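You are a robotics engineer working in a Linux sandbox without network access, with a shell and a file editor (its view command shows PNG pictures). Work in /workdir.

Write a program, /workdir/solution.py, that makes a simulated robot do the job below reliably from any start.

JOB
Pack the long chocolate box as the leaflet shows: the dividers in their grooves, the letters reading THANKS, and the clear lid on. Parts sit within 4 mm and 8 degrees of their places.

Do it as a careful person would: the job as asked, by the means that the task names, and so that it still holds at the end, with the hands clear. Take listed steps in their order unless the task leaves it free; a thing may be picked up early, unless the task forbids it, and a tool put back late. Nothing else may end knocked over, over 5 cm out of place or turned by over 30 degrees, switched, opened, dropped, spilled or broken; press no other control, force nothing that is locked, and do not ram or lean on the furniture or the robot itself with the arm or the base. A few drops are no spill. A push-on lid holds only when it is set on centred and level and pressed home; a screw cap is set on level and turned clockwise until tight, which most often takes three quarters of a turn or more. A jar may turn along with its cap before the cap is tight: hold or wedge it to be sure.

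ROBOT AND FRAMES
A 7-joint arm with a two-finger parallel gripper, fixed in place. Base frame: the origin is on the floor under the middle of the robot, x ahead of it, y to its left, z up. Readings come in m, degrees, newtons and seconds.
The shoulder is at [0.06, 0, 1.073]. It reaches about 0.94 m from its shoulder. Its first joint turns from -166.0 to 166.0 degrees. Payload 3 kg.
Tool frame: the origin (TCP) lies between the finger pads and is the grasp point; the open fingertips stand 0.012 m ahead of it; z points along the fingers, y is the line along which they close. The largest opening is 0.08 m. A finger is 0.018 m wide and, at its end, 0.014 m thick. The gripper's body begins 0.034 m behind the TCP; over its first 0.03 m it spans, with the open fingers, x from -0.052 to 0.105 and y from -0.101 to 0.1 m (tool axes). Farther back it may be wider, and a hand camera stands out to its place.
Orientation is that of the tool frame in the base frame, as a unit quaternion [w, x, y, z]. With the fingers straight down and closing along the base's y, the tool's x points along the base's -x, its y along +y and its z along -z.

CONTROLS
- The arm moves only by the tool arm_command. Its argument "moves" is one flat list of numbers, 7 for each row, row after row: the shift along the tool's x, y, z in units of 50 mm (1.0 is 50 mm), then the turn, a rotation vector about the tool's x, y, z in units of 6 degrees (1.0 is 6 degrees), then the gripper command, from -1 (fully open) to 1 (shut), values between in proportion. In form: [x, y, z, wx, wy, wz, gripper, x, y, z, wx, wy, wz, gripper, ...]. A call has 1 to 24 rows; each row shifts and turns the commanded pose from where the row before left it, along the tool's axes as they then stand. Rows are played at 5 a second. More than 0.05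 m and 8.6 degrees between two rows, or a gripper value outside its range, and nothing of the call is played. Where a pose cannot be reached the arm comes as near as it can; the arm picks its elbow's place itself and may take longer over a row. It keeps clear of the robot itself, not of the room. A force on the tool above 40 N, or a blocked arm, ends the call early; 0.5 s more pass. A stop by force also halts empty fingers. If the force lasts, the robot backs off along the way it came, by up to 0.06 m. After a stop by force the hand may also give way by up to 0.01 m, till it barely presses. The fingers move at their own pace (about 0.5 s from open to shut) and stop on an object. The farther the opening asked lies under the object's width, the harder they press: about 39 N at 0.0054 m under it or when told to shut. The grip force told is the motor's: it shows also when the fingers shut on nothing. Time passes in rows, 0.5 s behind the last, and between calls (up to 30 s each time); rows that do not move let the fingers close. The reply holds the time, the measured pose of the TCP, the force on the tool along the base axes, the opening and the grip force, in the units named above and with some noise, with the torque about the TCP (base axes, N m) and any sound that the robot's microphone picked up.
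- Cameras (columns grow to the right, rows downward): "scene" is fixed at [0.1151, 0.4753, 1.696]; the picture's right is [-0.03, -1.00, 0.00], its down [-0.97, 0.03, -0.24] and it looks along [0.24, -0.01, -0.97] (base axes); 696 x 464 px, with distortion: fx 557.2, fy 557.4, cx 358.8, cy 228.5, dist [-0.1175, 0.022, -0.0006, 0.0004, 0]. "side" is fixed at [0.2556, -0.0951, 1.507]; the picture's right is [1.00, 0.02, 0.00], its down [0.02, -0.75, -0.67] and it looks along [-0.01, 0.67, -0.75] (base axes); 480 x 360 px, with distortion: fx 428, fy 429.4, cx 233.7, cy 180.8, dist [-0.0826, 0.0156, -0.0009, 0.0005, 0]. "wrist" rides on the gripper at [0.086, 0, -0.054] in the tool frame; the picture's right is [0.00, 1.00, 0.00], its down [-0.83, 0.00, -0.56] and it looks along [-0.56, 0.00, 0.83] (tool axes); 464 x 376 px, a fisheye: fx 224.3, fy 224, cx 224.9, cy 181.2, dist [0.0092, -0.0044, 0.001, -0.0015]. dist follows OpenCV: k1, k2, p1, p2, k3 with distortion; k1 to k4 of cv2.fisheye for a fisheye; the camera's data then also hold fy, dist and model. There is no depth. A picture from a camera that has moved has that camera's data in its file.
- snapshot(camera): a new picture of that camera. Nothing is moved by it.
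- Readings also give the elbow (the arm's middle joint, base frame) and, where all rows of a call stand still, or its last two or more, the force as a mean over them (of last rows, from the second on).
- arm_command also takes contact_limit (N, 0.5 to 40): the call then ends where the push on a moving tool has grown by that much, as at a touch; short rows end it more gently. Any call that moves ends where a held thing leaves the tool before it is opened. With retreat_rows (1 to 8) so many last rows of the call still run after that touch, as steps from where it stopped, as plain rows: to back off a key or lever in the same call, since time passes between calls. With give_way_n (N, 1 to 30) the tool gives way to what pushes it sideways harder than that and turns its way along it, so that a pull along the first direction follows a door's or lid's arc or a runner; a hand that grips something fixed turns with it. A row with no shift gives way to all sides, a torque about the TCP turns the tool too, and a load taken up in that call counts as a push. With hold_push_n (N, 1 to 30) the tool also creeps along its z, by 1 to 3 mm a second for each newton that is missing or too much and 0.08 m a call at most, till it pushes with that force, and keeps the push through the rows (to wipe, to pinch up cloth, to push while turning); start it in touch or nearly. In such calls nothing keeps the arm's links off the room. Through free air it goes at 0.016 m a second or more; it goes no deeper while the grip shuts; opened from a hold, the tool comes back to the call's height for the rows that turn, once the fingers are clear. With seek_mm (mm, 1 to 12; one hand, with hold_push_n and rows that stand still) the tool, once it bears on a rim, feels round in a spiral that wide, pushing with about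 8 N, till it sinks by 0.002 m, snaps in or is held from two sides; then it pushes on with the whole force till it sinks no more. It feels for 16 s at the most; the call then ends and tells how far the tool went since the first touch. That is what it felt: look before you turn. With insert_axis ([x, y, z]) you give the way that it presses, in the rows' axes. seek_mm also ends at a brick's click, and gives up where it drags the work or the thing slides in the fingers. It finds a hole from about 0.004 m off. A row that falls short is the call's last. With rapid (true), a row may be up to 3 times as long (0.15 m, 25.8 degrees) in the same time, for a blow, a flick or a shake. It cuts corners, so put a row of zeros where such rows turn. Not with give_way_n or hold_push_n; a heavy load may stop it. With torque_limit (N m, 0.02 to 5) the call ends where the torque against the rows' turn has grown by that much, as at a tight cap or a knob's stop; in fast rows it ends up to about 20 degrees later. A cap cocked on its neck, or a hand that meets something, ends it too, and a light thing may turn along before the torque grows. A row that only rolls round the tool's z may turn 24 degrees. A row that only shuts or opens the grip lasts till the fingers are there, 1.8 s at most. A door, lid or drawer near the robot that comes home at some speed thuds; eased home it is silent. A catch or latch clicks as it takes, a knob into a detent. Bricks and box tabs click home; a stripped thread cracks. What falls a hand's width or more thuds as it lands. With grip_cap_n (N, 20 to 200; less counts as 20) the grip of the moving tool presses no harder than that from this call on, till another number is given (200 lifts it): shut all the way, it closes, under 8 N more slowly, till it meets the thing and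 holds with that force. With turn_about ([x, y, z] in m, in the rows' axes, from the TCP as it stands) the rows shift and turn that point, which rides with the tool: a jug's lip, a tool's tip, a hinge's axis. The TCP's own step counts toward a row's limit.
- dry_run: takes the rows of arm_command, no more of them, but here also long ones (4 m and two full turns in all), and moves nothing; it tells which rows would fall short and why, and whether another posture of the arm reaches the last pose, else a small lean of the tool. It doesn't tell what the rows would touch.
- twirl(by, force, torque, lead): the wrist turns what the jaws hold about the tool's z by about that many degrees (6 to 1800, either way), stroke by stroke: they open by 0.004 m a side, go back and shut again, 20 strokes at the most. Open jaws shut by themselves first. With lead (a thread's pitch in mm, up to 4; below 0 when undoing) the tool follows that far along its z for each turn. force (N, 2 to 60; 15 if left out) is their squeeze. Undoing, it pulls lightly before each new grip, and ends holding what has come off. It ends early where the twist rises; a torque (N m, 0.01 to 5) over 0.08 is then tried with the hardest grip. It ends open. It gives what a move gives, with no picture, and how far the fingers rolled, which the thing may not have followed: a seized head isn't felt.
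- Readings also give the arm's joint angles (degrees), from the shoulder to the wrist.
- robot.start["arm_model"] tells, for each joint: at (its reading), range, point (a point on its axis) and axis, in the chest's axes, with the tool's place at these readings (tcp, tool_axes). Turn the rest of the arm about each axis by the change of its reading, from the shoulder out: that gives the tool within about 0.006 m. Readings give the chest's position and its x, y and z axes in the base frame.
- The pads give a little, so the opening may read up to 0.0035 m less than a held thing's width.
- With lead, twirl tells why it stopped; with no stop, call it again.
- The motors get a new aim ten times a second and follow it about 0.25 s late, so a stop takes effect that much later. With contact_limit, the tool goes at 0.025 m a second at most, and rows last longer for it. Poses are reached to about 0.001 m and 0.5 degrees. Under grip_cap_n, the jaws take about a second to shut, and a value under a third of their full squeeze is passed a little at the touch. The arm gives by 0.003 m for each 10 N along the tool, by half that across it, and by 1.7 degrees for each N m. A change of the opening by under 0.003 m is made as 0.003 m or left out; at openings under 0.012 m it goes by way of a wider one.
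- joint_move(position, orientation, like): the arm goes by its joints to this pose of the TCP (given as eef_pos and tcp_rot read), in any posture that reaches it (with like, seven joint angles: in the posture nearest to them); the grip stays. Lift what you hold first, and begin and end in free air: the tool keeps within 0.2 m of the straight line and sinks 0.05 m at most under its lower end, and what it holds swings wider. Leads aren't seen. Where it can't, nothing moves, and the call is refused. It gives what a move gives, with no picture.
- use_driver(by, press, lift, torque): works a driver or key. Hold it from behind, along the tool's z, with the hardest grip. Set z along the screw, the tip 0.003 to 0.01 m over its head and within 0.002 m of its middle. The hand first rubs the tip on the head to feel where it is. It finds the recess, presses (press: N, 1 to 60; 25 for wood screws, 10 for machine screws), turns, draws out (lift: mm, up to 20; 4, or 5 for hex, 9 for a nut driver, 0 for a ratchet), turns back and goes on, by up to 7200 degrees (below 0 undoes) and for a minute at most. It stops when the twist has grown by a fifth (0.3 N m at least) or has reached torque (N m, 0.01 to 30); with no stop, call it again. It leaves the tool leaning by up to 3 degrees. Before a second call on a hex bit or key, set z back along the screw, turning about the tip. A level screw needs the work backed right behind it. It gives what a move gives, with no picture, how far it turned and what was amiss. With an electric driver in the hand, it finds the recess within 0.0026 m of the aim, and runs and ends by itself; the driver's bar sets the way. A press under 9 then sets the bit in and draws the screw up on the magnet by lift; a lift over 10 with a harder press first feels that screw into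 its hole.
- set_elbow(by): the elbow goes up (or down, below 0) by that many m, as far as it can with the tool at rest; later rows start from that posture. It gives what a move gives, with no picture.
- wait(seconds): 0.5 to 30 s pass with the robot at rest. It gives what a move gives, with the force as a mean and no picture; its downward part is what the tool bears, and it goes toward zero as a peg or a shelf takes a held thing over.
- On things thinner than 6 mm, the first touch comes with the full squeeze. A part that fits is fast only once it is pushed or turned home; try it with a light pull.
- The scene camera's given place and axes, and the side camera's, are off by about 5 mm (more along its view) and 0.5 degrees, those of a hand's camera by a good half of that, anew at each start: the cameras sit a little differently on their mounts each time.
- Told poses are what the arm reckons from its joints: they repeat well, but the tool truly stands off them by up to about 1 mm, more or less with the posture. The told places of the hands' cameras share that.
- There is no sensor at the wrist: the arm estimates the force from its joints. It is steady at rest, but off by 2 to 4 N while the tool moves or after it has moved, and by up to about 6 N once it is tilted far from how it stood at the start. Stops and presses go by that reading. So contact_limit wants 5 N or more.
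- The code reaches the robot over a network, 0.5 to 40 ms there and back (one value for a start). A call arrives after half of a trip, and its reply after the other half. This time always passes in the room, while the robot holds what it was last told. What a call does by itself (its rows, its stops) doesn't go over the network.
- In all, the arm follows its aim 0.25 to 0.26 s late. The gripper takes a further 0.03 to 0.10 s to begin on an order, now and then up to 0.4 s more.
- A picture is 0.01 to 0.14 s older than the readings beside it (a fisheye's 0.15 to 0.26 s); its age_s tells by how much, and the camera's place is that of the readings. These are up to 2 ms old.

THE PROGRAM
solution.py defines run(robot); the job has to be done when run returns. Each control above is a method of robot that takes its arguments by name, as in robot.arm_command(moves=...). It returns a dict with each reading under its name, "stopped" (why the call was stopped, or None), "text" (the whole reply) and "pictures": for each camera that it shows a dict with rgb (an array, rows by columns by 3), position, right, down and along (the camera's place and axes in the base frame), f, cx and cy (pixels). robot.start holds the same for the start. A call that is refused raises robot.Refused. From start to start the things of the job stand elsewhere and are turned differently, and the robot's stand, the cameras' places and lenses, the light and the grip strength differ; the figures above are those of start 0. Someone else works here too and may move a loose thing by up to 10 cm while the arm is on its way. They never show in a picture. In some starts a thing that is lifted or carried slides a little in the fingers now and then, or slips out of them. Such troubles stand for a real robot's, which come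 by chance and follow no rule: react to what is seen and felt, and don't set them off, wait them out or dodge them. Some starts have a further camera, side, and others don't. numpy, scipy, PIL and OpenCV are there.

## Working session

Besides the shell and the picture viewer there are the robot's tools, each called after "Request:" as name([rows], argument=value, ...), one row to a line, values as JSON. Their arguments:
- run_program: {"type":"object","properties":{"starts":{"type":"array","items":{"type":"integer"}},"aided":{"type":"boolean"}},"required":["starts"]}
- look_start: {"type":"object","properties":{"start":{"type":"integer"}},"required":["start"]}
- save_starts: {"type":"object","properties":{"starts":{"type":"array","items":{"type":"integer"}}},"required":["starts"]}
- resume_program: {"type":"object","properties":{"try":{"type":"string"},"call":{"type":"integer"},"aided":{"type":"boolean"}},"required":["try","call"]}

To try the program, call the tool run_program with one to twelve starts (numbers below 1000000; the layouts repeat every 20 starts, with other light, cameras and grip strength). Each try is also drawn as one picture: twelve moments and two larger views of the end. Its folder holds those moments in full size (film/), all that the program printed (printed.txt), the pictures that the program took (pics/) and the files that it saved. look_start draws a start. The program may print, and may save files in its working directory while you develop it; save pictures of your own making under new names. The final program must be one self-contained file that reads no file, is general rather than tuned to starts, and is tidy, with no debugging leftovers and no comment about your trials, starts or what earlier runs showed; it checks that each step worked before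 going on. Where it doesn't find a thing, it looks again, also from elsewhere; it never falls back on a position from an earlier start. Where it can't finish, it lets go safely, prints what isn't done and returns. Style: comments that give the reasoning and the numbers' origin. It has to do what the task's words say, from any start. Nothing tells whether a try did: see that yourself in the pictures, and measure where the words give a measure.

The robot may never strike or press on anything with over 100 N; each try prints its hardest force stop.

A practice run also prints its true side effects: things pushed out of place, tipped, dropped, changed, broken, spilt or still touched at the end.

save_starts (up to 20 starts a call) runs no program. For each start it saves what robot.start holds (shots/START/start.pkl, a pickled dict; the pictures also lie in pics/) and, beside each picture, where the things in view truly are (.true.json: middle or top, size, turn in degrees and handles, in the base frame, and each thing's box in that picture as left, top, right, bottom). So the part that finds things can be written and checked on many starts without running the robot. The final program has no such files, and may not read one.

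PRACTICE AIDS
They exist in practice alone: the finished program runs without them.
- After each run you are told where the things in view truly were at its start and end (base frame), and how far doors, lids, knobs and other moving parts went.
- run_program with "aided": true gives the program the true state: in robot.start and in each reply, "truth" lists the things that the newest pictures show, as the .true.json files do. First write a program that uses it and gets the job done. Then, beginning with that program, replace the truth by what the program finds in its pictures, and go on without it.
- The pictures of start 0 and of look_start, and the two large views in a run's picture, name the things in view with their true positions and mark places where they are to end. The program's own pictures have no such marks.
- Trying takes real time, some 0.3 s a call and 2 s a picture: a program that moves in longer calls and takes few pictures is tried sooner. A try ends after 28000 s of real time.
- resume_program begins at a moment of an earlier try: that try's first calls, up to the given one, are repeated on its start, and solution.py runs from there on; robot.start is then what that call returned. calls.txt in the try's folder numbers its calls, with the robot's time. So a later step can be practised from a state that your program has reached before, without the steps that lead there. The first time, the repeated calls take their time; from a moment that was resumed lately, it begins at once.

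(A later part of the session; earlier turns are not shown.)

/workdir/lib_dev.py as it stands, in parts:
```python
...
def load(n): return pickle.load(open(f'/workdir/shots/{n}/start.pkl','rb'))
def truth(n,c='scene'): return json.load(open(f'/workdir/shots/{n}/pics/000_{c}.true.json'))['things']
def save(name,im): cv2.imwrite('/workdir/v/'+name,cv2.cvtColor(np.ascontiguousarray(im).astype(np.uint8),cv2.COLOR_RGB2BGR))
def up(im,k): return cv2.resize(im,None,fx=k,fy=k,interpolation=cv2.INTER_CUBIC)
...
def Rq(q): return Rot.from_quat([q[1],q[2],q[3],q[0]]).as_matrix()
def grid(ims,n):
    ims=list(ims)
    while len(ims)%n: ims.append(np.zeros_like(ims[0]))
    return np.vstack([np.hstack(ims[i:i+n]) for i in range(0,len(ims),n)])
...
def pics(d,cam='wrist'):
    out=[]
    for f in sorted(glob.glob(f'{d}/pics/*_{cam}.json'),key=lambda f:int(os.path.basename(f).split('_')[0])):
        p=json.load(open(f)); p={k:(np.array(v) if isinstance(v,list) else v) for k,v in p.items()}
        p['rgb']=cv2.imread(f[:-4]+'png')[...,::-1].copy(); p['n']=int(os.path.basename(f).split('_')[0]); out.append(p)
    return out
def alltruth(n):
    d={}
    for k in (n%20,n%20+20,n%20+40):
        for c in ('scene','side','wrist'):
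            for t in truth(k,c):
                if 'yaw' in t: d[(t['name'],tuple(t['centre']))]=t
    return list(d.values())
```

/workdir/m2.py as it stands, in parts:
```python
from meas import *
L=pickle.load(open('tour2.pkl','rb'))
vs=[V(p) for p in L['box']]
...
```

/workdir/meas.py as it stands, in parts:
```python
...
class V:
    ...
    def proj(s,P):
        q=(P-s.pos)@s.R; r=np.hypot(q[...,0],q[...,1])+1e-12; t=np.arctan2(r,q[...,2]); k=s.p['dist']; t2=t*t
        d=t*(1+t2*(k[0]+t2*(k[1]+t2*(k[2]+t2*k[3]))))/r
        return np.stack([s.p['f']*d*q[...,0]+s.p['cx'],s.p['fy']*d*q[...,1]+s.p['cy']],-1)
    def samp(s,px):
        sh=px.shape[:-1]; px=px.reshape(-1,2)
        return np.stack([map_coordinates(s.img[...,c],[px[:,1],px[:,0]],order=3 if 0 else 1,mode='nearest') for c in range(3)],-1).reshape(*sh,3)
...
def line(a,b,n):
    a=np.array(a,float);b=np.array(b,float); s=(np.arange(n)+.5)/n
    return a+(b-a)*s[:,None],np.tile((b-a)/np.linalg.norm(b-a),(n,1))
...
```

View /workdir/v/a.png

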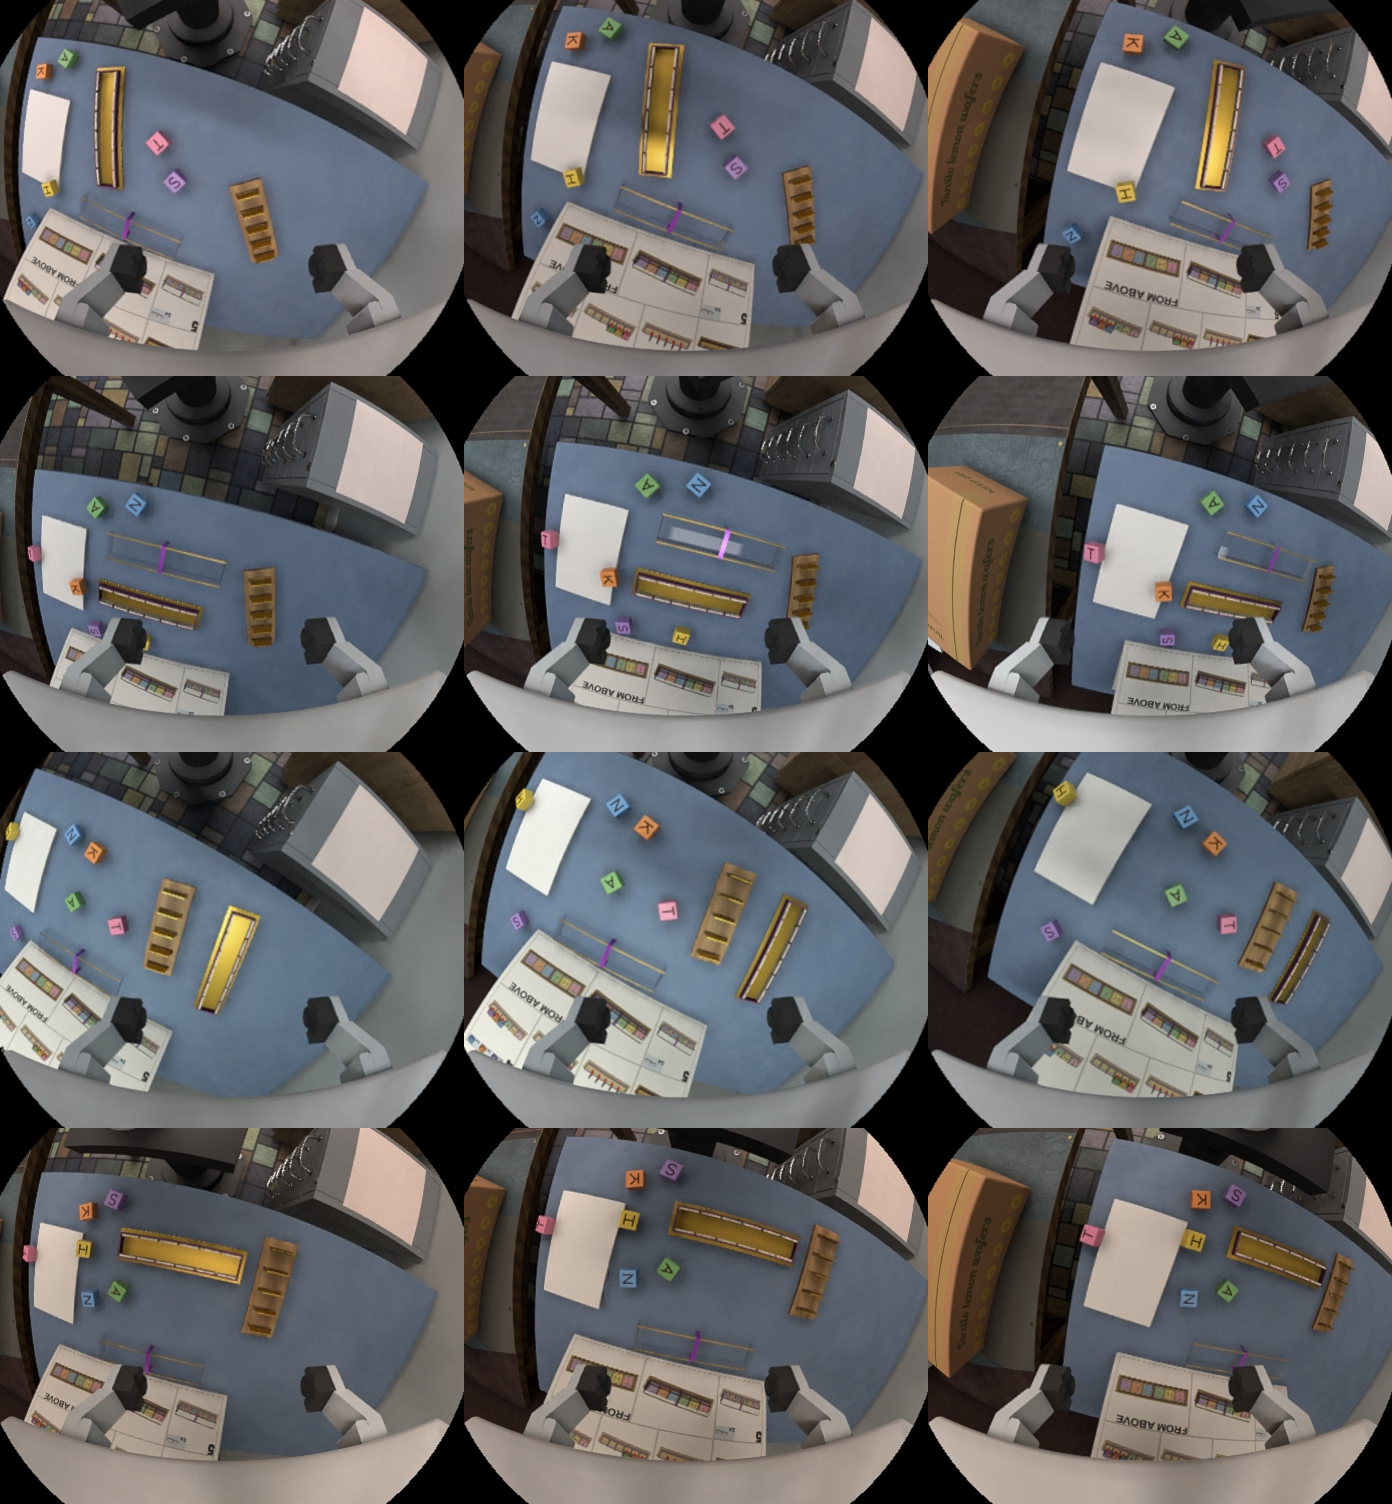

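View /workdir/v/b.png

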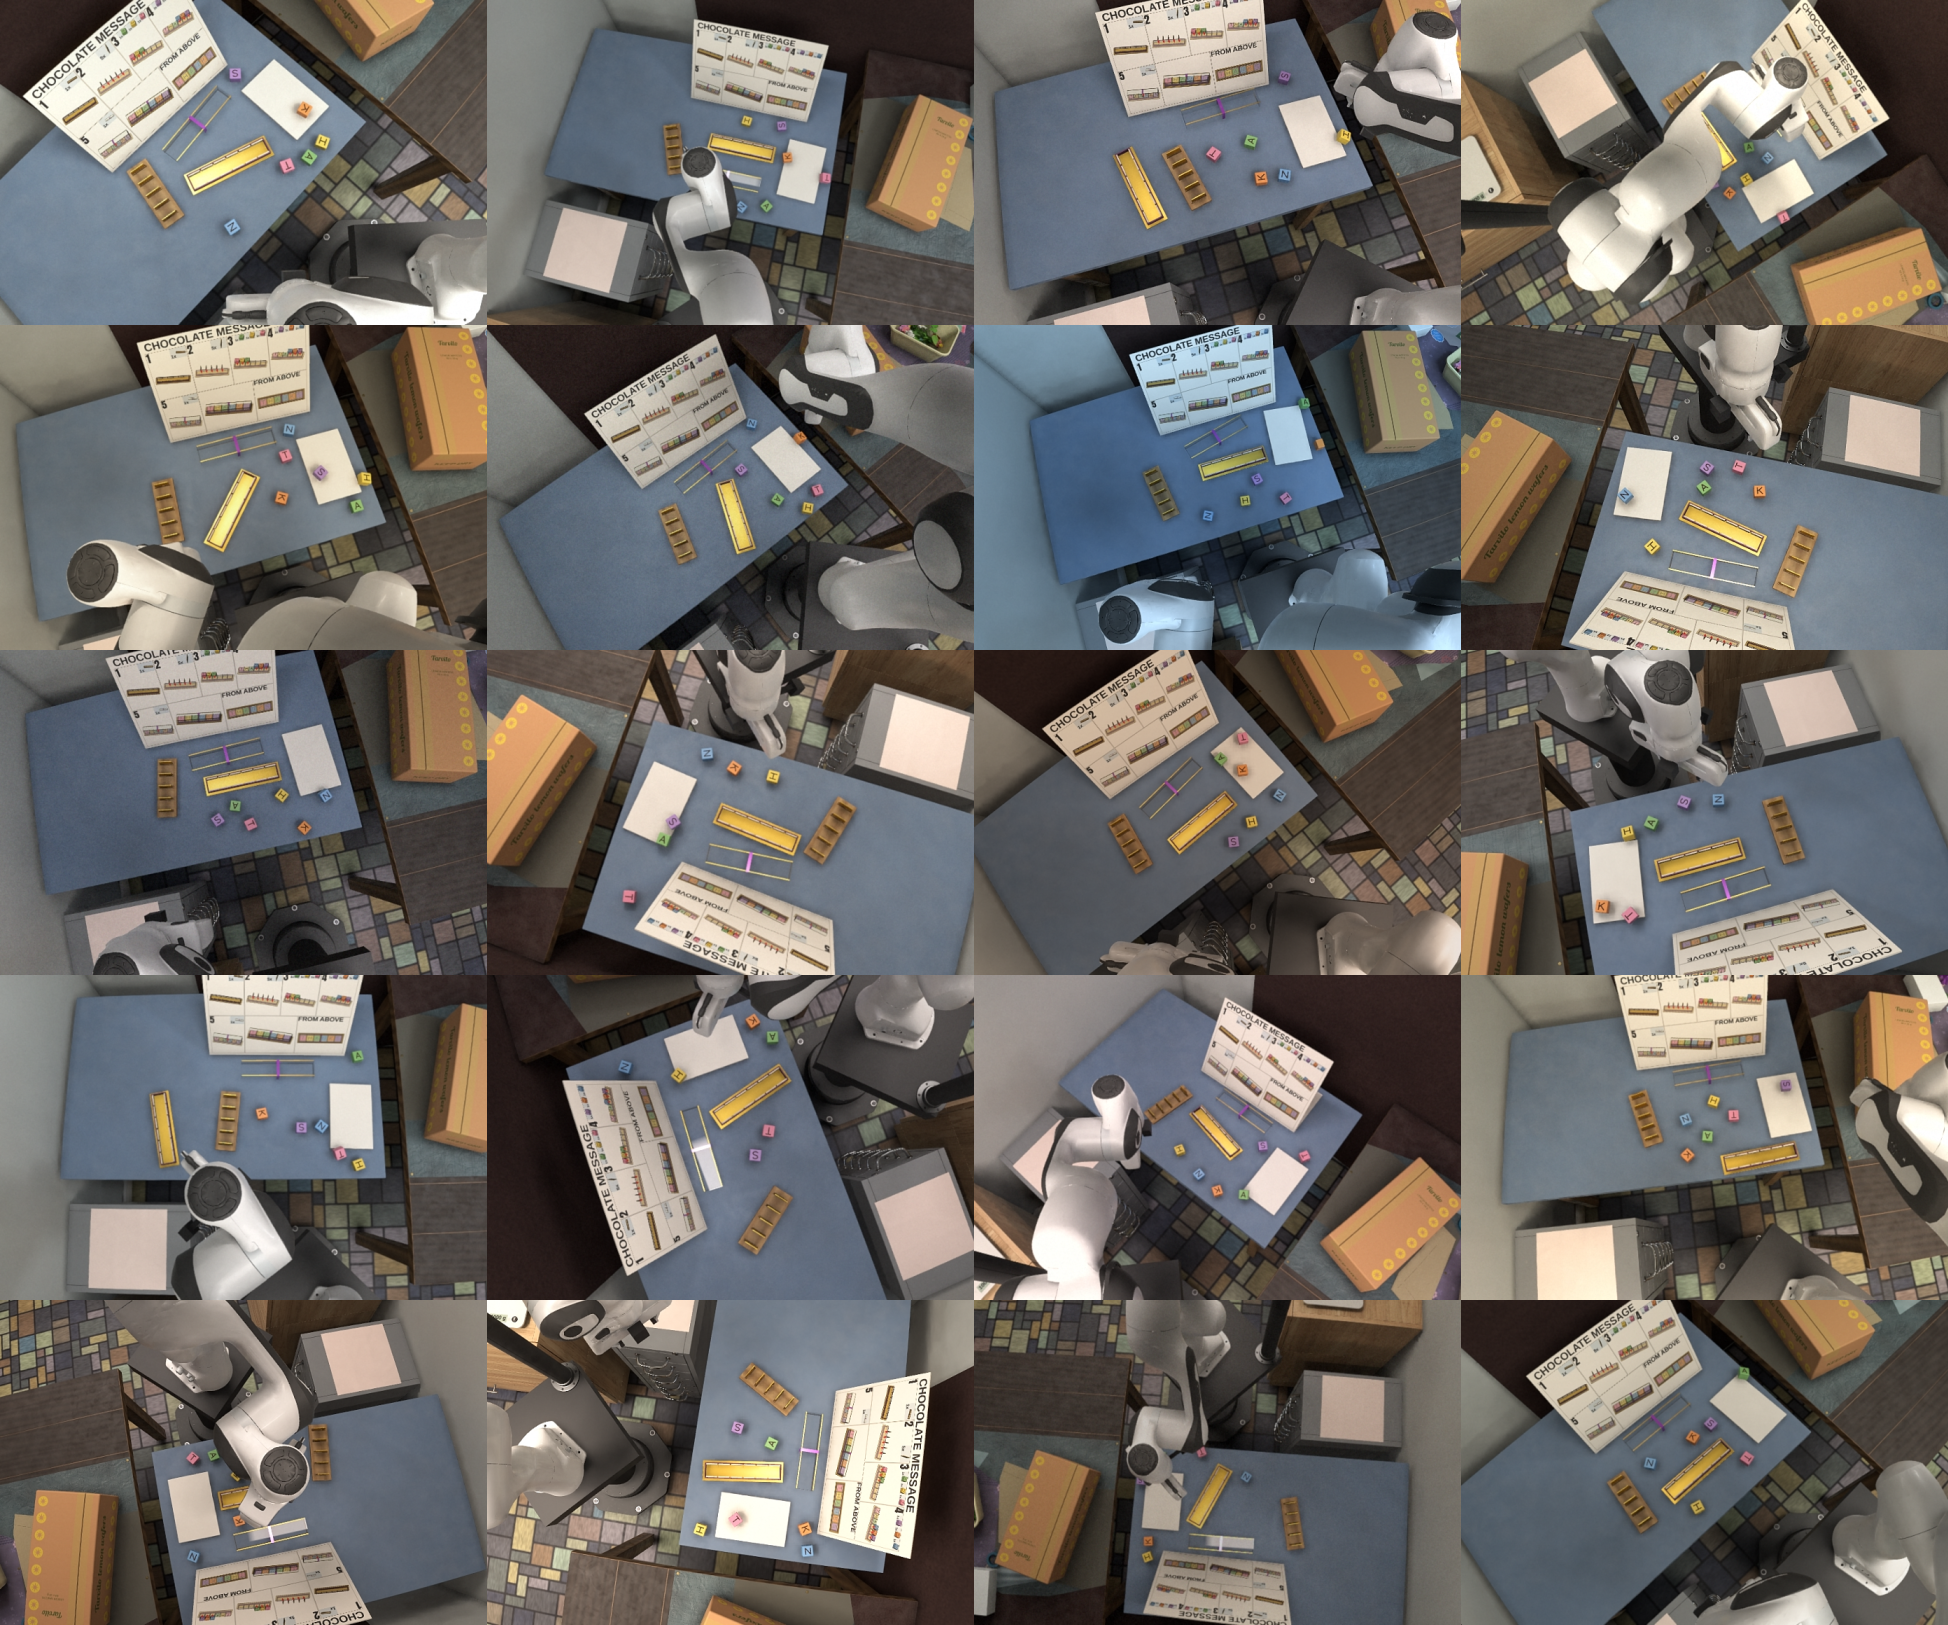

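```bash
cd /workdir; cat > t.py <<'E'
from lib_dev import *
for n in range(20):
    T={t['name']:t for t in alltruth(n)}
    s=load(n); 
    lf=[t for k,t in T.items() if 'leaf' in k]; b=T.get('long chocolate box'); l=T.get('clear chocolate box lid')
    az=np.degrees(np.arctan2(b['centre'][1],b['centre'][0]-.06))
    if lf:
        f=lf[0]; y=np.radians(f['yaw']); 
        print(n,'leaf',f['centre'],f['yaw'],'box-leaf',(b['yaw']-f['yaw']+180)%360-180,'lid-leaf',(l['yaw']-f['yaw']+180)%360-180,'box-az',round((b['yaw']-az+180)%360-180),s['chest position'],s['tcp_rot'],s['eef_pos'])
    else: print(n,'box',b['yaw'],'lid',l['yaw'],round((b['yaw']-az+180)%360-180),s['chest position'],s['eef_pos'])
print(set(t['name'] for n in range(20) for t in alltruth(n)))
print(s['arm_model'])
print({k:v for k,v in s['pictures']['wrist'].items() if k!='rgb'})
E
python t.py; ls runs/005_start0/film | head -20
```

```text
0 box -64.0 lid -39.0 -127 [0.0, 0.0002, 1.073] [0.0258, 0.4103, 1.0411]
1 box -46.0 lid 135.0 -106 [-0.0001, 0.0002, 1.0729] [0.1933, 0.432, 0.9729]
2 box 57.0 lid -42.0 -33 [0.0, 0.0001, 1.0729] [0.4063, 0.2652, 0.9604]
3 leaf [0.699, 0.12, 0.853] -90.0 box-leaf 3.0 lid-leaf 3.0 box-az -118 [-0.0001, 0.0001, 1.0729] [0.0, 0.0, 1.0, 0.0] [0.4753, 0.0966, 1.017]
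4 leaf [0.745, 0.057, 0.853] -92.0 box-leaf 50.0 lid-leaf 2.0 box-az -65 [0.0002, -0.0001, 1.0729] [0.0, 0.0, 1.0, 0.0] [0.281, 0.3341, 0.9761]
5 leaf [0.618, -0.443, 0.853] -135.0 box-leaf 70.0 lid-leaf 4.0 box-az -36 [0.0, -0.0, 1.0731] [0.0, 0.001, 1.0, 0.0] [0.2324, -0.4464, 0.9925]
6 leaf [0.799, 0.12, 0.853] -90.0 box-leaf 0.0 lid-leaf 14.0 box-az -104 [-0.0001, -0.0, 1.0729] [0.0, 0.0, 1.0, 0.001] [0.2147, 0.4105, 0.9985]
7 box -58.0 lid -45.0 -120 [0.0001, 0.0001, 1.0732] [0.2562, 0.4278, 1.0473]
8 box -90.0 lid -88.0 -100 [0.0001, -0.0001, 1.073] [0.3837, 0.3472, 0.9983]
9 box -51.0 lid -40.0 -122 [-0.0001, 0.0, 1.0731] [0.1805, 0.3811, 0.9958]
10 box 138.0 lid -37.0 80 [-0.0002, -0.0001, 1.0732] [0.0367, 0.4589, 1.0392]
11 leaf [0.401, 0.782, 0.853] -44.0 box-leaf 0.0 lid-leaf 2.0 box-az -110 [0.0001, 0.0001, 1.073] [0.0, 0.0, 1.0, 0.0] [0.179, 0.4228, 0.9734]
12 leaf [0.548, 0.716, 0.853] -46.0 box-leaf 101.0 lid-leaf 1.0 box-az -34 [0.0, 0.0, 1.0729] [0.0, -0.001, 1.0, -0.001] [0.0826, 0.4385, 1.0583]
13 leaf [0.462, 0.655, 0.853] -46.0 box-leaf -75.0 lid-leaf -3.0 box-az -179 [0.0, 0.0001, 1.0729] [0.0, 0.0, 1.0, 0.0] [0.4193, 0.2432, 0.9607]
14 box 123.0 lid -46.0 55 [-0.0002, 0.0001, 1.073] [0.0963, 0.5118, 1.0075]
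15 box 139.0 lid -42.0 83 [0.0001, 0.0001, 1.0729] [0.4548, 0.1689, 0.9931]
16 leaf [0.593, -0.471, 0.853] -135.0 box-leaf -1.0 lid-leaf 1.0 box-az -99 [-0.0, -0.0001, 1.073] [0.001, 0.001, 1.0, 0.0] [0.4264, -0.2319, 0.9987]
17 box 52.0 lid -45.0 -2 [-0.0, 0.0, 1.0732] [-0.0172, 0.4155, 0.9841]
18 leaf [0.503, 0.686, 0.853] -47.0 box-leaf -113.0 lid-leaf 2.0 box-az 142 [-0.0001, 0.0002, 1.0731] [0.0, 0.0, 1.0, 0.0] [0.3878, 0.2964, 0.9786]
19 leaf [0.843, 0.158, 0.853] -91.0 box-leaf 1.0 lid-leaf 1.0 box-az -112 [-0.0, 0.0001, 1.073] [0.0, 0.002, 1.0, 0.0] [0.1974, 0.3836, 1.0407]
{'green letter chocolate', 'purple letter chocolate', 'divider rack', 'card divider', 'yellow letter chocolate', 'clear chocolate box lid', 'setting board', 'chocolate leaflet', 'sealed wafer carton', 'long chocolate box', 'pink letter chocolate', 'orange letter chocolate', 'blue letter chocolate'}
{'at': [68.86, -22.35, 1.42, 146.76, 0.61, 55.61, 69.98], 'range': [[-164.0, 164.0], [-99.0, 99.0], [-164.0, 164.0], [6.0, 174.0], [-164.0, 164.0], [-33.0, 179.0], [-209.0, 119.0]], 'point': [[0.06, 0.0, 0.0], [0.06, 0.0, 0.0], [0.0167, -0.1121, 0.2923], [0.0423, -0.0402, 0.3236], [0.1668, 0.3012, 0.1746], [0.1668, 0.3012, 0.1746], [0.1972, 0.3838, 0.0676]], 'axis': [[0.0, 0.0, 1.0], [-0.9327, 0.3606, 0.0], [-0.1371, -0.3546, 0.9249], [-0.9407, 0.339, -0.0095], [0.2847, 0.7743, -0.5652], [-0.9387, 0.3447, -0.0007], [0.0005, -0.0007, -1.0]], 'slides': [False, False, False, False, False, False, False], 'tcp': [0.1972, 0.3837, -0.0324], 'tool_axes': [[-1.0, 0.0026, -0.0005], [0.0026, 1.0, -0.0007], [0.0005, -0.0007, -1.0]]}
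{'position': array([0.1115, 0.3833, 1.0934]), 'right': array([ 0.0032,  1.    , -0.0012]), 'down': array([ 0.8271, -0.002 ,  0.5621]), 'along': array([ 0.5621, -0.0027, -0.8271]), 'f': 224.3, 'cx': 224.9, 'cy': 181.2, 'fy': 224.0, 'dist': array([ 0.0092, -0.0044,  0.001 , -0.0015]), 'model': 'fisheye', 'age_s': 0.19}
00_0s.png
01_12s.png
02_26s.png
03_40s.png
04_53s.png
05_65s.png
06_76s.png
07_87s.png
08_98s.png
09_118s.png
10_132s.png
11_142s.png
```

```bash
cd /workdir; cat > t.py <<'E'
from lib_dev import *
ims=[]
for n,c in [(2,'scene'),(5,'scene'),(15,'scene'),(13,'scene'),(9,'scene'),(14,'scene')]:
    s=load(n); p=s['pictures'][c]; R=np.column_stack([p['right'],p['down'],p['along']]); T=Rq(s['tcp_rot'])
    def pr(P):
        q=(P-p['position'])@R; return cv2.projectPoints(q.reshape(-1,3),np.zeros(3),np.zeros(3),np.array([[p['f'],0,p['cx']],[0,p['fy'],p['cy']],[0,0,1]]),p['dist'])[0][:,0]
    im=up(p['rgb'],2)
    for (lo,hi,col) in [((-52,-101,-64),(105,100,-34),(255,0,0))]:
        C=np.array([[ (lo,hi)[i][0],(lo,hi)[j][1],(lo,hi)[k][2]] for i in (0,1) for j in (0,1) for k in (0,1)])/1e3
        px=pr(C@T.T+s['eef_pos'])*2
        for a in range(8):
            for b in (1,2,4):
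                if not a&b: cv2.line(im,tuple(px[a].astype(int)),tuple(px[a|b].astype(int)),col,1)
    c0=px.mean(0).astype(int); im=cv2.copyMakeBorder(im,300,300,300,300,cv2.BORDER_CONSTANT); ims.append(im[c0[1]+50:c0[1]+550,c0[0]+50:c0[0]+550])
save('a.png',grid(ims,3))
E
python t.py
```

```text
(no output)
```

View /workdir/v/a.png

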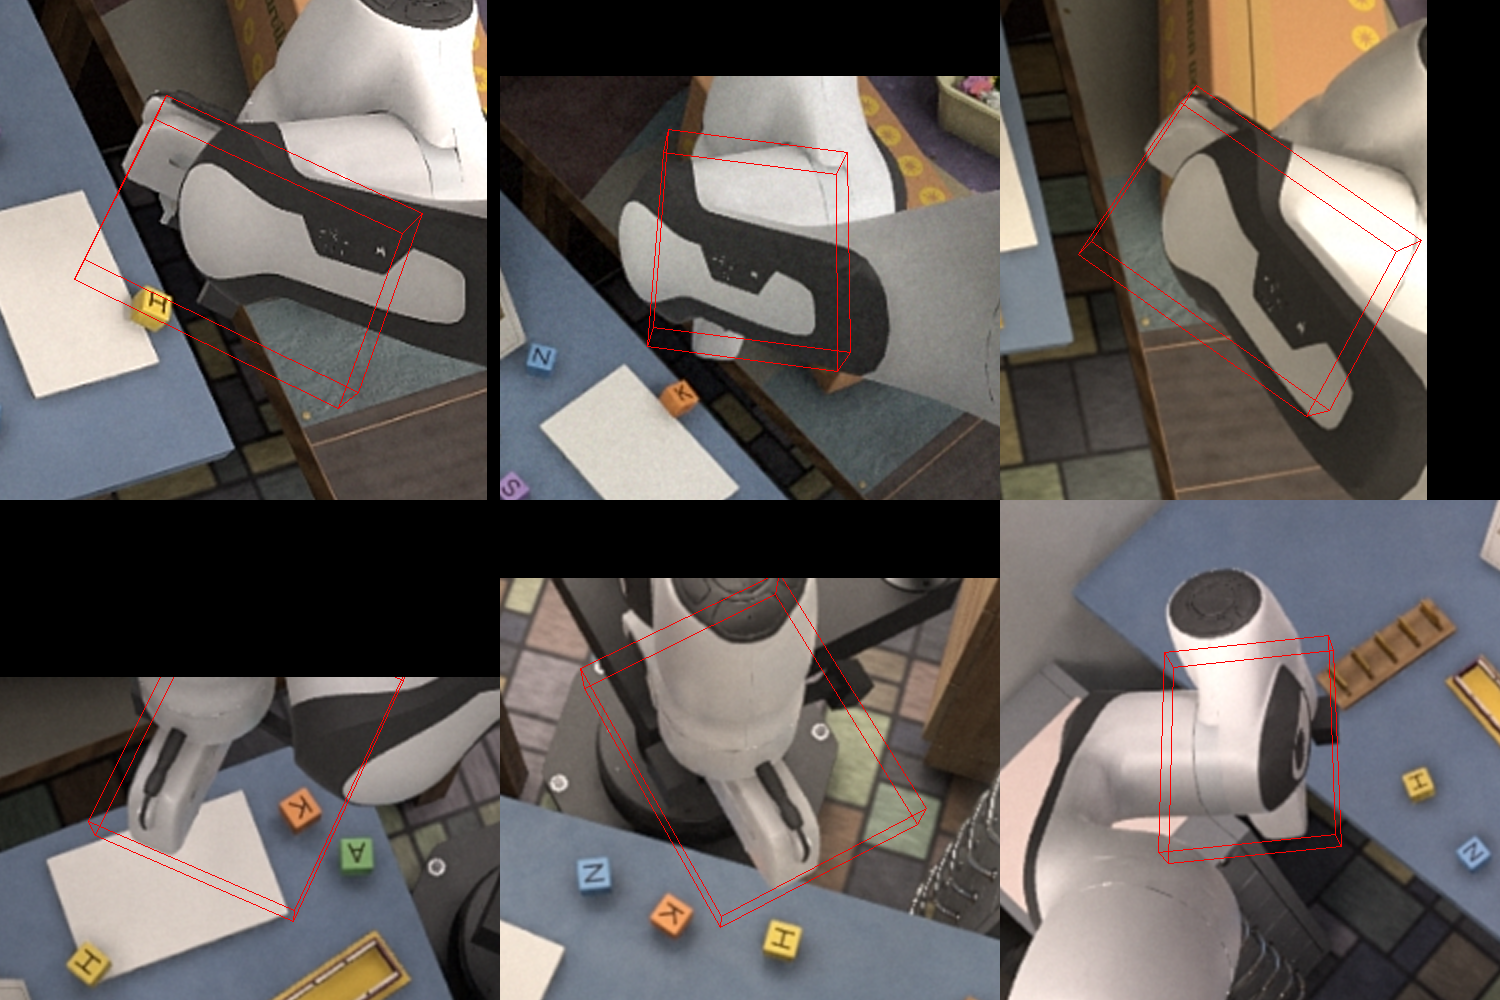

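View /workdir/runs/005_start0/film.png

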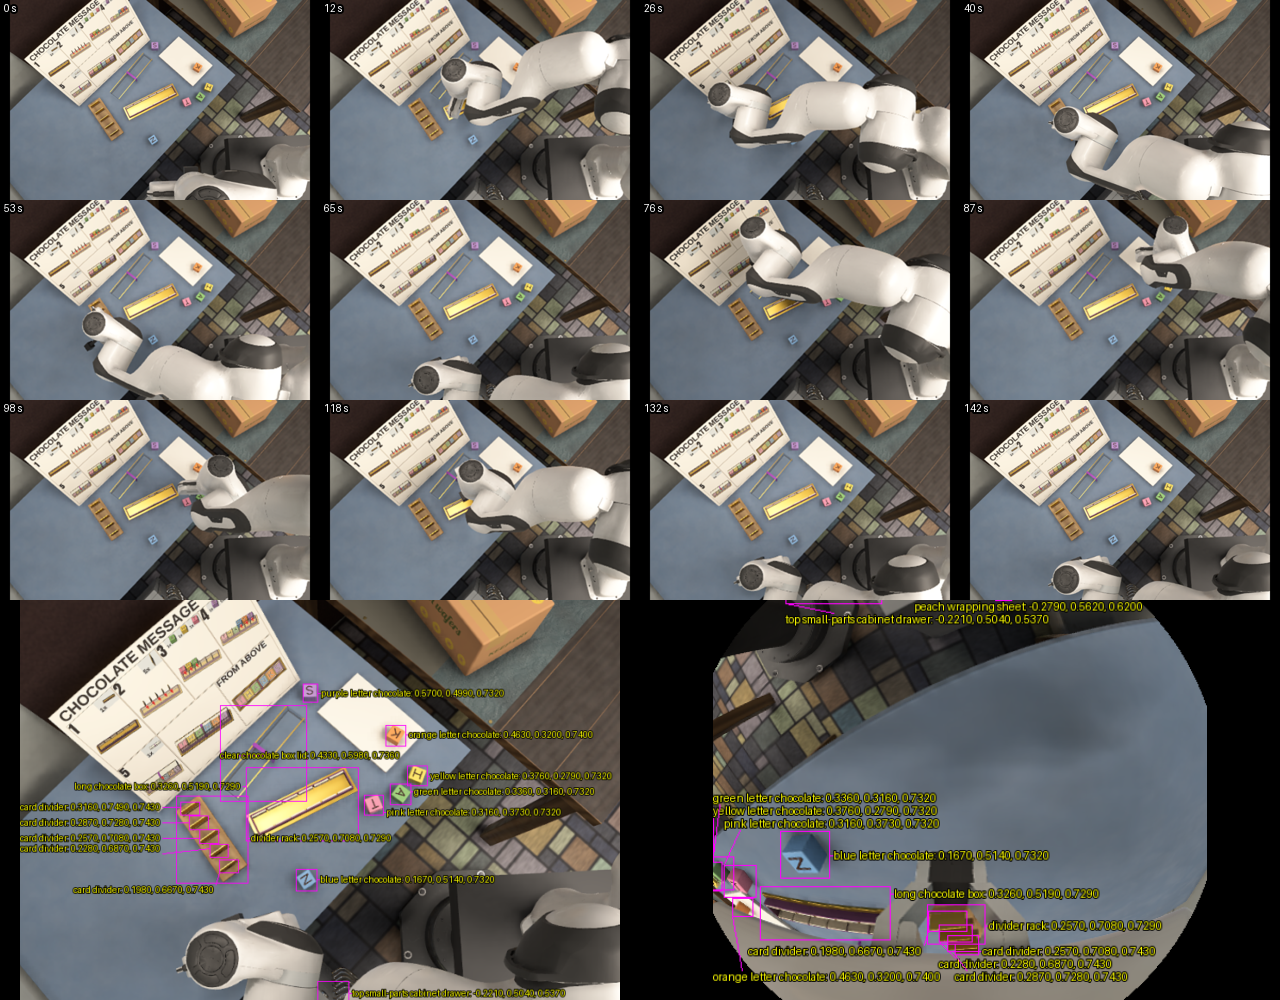

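```bash
cd /workdir; mkdir -p src; cat > src/a_geometry.py <<'E'
"""Pack the chocolate box: five dividers, the letters THANKS, the clear lid.

Everything is measured with the wrist camera. A survey from above finds the parts by colour; close
up, models of their edges are fitted to the pictures. The box is measured again from right above
each place, in the same picture as the held part, so that the arm's own errors cancel.

Lengths are mm and angles degrees. Poses are 4 x 4 matrices in the base frame, with z counted from
the table top. The parts' sizes were measured on close pictures of them.
"""
import cv2
import numpy as np
from scipy import ndimage
from scipy.optimize import least_squares
from scipy.spatial.transform import Rotation

# ---------------------------------------------------------------------------------------- poses

TABLE_HEIGHT = 720.0    # nominal; every close fit measures the height of its part again
SHOULDER = np.array([60.0, 0.0, 1073.0 - TABLE_HEIGHT])


def pose(position=(0, 0, 0), axes=np.eye(3)):
    matrix = np.eye(4)
    matrix[:3, :3], matrix[:3, 3] = axes, position
    return matrix


def shift(x=0.0, y=0.0, z=0.0):
    return pose((x, y, z))


def turn(x=0.0, y=0.0, z=0.0):
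    """The turn by a rotation vector."""
    return pose(axes=cv2.Rodrigues(np.radians([x, y, z]))[0])


def step(six):
    """The pose of a shift and a rotation vector, given as six numbers."""
    return shift(*six[:3]) @ turn(*six[3:])


def six_of(matrix):
    return np.r_[matrix[:3, 3], Rotation.from_matrix(matrix[:3, :3]).as_rotvec(degrees=True)]


def inv(matrix):
    return pose(-matrix[:3, 3] @ matrix[:3, :3], matrix[:3, :3].T)


def apply(matrix, points):
    return np.asarray(points, float) @ matrix[:3, :3].T + matrix[:3, 3]


def flat(x, y, heading, z=0.0):
    """The pose of something that stands level."""
    return shift(x, y, z) @ turn(z=heading)


def heading_of(matrix):
    return np.degrees(np.arctan2(matrix[1, 0], matrix[0, 0]))


def tilt_of(matrix):
    return np.degrees(np.arccos(np.clip(matrix[2, 2], -1, 1)))


def levelled(matrix):
    return flat(matrix[0, 3], matrix[1, 3], heading_of(matrix), matrix[2, 3])


def wrap(angle):
    return (angle + 180) % 360 - 180


def distance(a, b):
    return np.linalg.norm(a[:3, 3] - b[:3, 3])


def azimuth(point):
    """The direction of a point as seen from the shoulder."""
    return np.degrees(np.arctan2(point[1] - SHOULDER[1], point[0] - SHOULDER[0]))


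DOWN = turn(x=180)      # turns a level frame into that of a tool that points down, same x


class Block:
    """A cuboid, given by two corners in a frame: an obstacle, or something that hides the view."""

    def __init__(self, low, high, frame=np.eye(4)):
        low, high = np.minimum(low, high), np.maximum(low, high)
        self.frame = frame @ shift(*(low + high) / 2)
        self.half = (high - low) / 2

    def moved(self, matrix):
        return Block(-self.half, self.half, matrix @ self.frame)

    def gap(self, points):
        """The distance of each point from the block, below 0 inside."""
        out = np.abs(apply(inv(self.frame), points)) - self.half
        return np.linalg.norm(np.maximum(out, 0), axis=-1) + np.minimum(out.max(-1), 0)

    def hides(self, points, eye):
        """Which points are hidden from the eye; those on the visible surface are not."""
        local = inv(self.frame)
        start = apply(local, points)
        ray = apply(local, eye) - start
        ray[np.abs(ray) < 1e-9] = 1e-9
        a, b = (0.2 - self.half - start) / ray, (self.half - 0.2 - start) / ray
        enter, leave = np.minimum(a, b).max(-1), np.maximum(a, b).min(-1)
        return (leave > np.maximum(enter, 0)) & (enter < 1)

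    def surface(self, spacing):
        """Points all over the block's faces."""
        lines = [np.linspace(-h, h, int(np.ceil(2 * h / spacing)) + 1) for h in self.half]
        points = np.stack(np.meshgrid(*lines), -1).reshape(-1, 3)
        return apply(self.frame, points[(np.abs(points) > self.half - 1e-6).any(1)])


def centred(x, y, bottom, top, frame=np.eye(4)):
    """A block of half sizes x and y around the z axis."""
    return Block((-x, -y, bottom), (x, y, top), frame)

E
cat > t.py <<'E'
from lib_dev import *
from meas import V
import collections
S=collections.defaultdict(list)
for s in (13,21,22,23,25,32,49,54,6,8):
    T={}
    for t in alltruth(s): T[t['name']]=t
    for p in pics(f'runs/008_start{s}')[1:]:
        v=V(p); v.img=cv2.GaussianBlur(v.img,(0,0),.7)
        b=T['long chocolate box']; c=np.array(b['centre'])
        X,Y=np.meshgrid(np.arange(-.25,.25,.01),np.arange(-.25,.25,.01)); P=np.stack([X+c[0],Y+c[1],0*X+.72],-1).reshape(-1,3)
        col=v.samp(v.proj(P)); L=np.log(col+4); k=(L[:,2]-L[:,0]); m=(k>.25)&(col.mean(1)>50)
        tab=np.median(col[m],0)
        S['table'].append(tab)
        def at(name,pts,tag):
            if name not in T: return
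            t=T[name]; R=Rot.from_euler('z',t['yaw'],degrees=True).as_matrix(); P=np.array(pts)/1e3@R.T+[*t['centre'][:2],t['foot_top_z'][1]]
            px=v.proj(P)
            if px[:,1].max()>228 or px[:,0].min()<30 or px[:,0].max()>430: return
            S[tag].append(np.median(v.samp(px),0)/tab*[95,115,145])
        for n in 'pink yellow green blue orange purple'.split():
            at(n+' letter chocolate',[(x,y,0) for x in np.arange(-9,10,2) for y in np.arange(-9,10,2)],n)
        at('long chocolate box',[(x,0,-14) for x in np.arange(-80,80,5)],'box')
        at('divider rack',[(x,y,-8) for x in (-15,0,15) for y in (-54,-18,18,54)],'rack')
        at('setting board',[(x,y,0) for x in (-30,0,30) for y in (-30,0,30)],'board')
        at('clear chocolate box lid',[(x,0,0) for x in (-60,-40,40,60)],'lid')
for k,a in S.items():
    a=np.array(a); L=np.log(a+4); u=L[:,0]-L[:,1]; w=L[:,2]-L[:,1]
    print(k,len(a),np.median(a,0).round(),'R/G',np.percentile(u,[0,10,50,90,100]).round(2),'B/G',np.percentile(w,[0,10,50,90,100]).round(2),'G',np.percentile(a[:,1],[0,50,100]).round())
E
python t.py
```

```text
table 30 [ 87. 101. 120.] R/G [-0.22 -0.17 -0.14 -0.11 -0.1 ] B/G [0.12 0.13 0.15 0.19 0.2 ] G [ 90. 101. 148.]
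pink 24 [201. 136. 167.] R/G [0.32 0.35 0.39 0.43 0.54] B/G [0.16 0.18 0.21 0.23 0.23] G [112. 136. 158.]
yellow 25 [178. 163.  79.] R/G [0.02 0.06 0.09 0.14 0.22] B/G [-0.82 -0.76 -0.66 -0.57 -0.49] G [143. 163. 189.]
green 26 [112. 150. 108.] R/G [-0.33 -0.32 -0.29 -0.23 -0.18] B/G [-0.45 -0.41 -0.33 -0.28 -0.22] G [126. 150. 166.]
orange 26 [189. 124.  81.] R/G [0.3  0.32 0.38 0.45 0.48] B/G [-0.55 -0.53 -0.41 -0.36 -0.31] G [110. 124. 159.]
purple 26 [138. 114. 172.] R/G [0.11 0.13 0.18 0.24 0.3 ] B/G [0.3  0.35 0.4  0.42 0.43] G [ 90. 114. 128.]
box 18 [179. 151.  65.] R/G [0.01 0.11 0.16 0.24 0.29] B/G [-0.91 -0.89 -0.82 -0.73 -0.62] G [102. 151. 214.]
board 23 [221. 221. 223.] R/G [-0.06 -0.03 -0.02  0.03  0.12] B/G [-0.04 -0.02  0.03  0.05  0.07] G [198. 221. 238.]
blue 25 [100. 135. 176.] R/G [-0.35 -0.3  -0.28 -0.22 -0.16] B/G [0.22 0.24 0.28 0.3  0.3 ] G [116. 135. 162.]
lid 5 [ 93. 111. 138.] R/G [-0.18 -0.18 -0.17 -0.14 -0.12] B/G [0.16 0.18 0.21 0.22 0.23] G [105. 111. 140.]
rack 8 [130.  98.  68.] R/G [0.15 0.17 0.22 0.3  0.33] B/G [-0.36 -0.35 -0.34 -0.27 -0.24] G [ 94.  98. 125.]
```

```bash
cd /workdir; cat > t.py <<'E'
from lib_dev import *
from meas import V
L=pickle.load(open('tour2.pkl','rb')); print({k:len(v) for k,v in L.items()})
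T={t['name'].split()[0]:t for t in truth(0)}
rows=[]
for n,i in [('blue',0),('blue',1),('pink',0),('orange',1),('yellow',0)]:
    v=V(L[n][i]); c=v.proj(np.array(T[n]['centre'])).astype(int); im=cv2.copyMakeBorder(v.img,60,60,60,60,cv2.BORDER_REPLICATE)[c[1]:c[1]+120,c[0]:c[0]+120]
    l=np.log(cv2.GaussianBlur(im,(0,0),.7)+4); a=l[...,2]-l[...,0]; b=l[...,1]-(l[...,0]+l[...,2])/2
    k=400 if n=='blue' else 130
    g=lambda x:np.repeat(np.clip(128+k*(x-np.median(x)),0,255)[...,None],3,2)
    rows.append(np.vstack([up(im.astype(np.uint8),3),up(g(a).astype(np.uint8),3),up(g(b).astype(np.uint8),3)]))
save('a.png',np.hstack(rows))
save('b.png',grid([up(p['rgb'],1.5) for p in L['held']]+[up(p['rgb'],1.5) for p in L['div']][:2],3))
E
python t.py
```

```text
{'box': 9, 'rack': 6, 'div': 9, 'fing': 5, 'lid': 4, 'purple': 3, 'orange': 3, 'yellow': 3, 'green': 3, 'pink': 3, 'blue': 3, 'held': 5}
```

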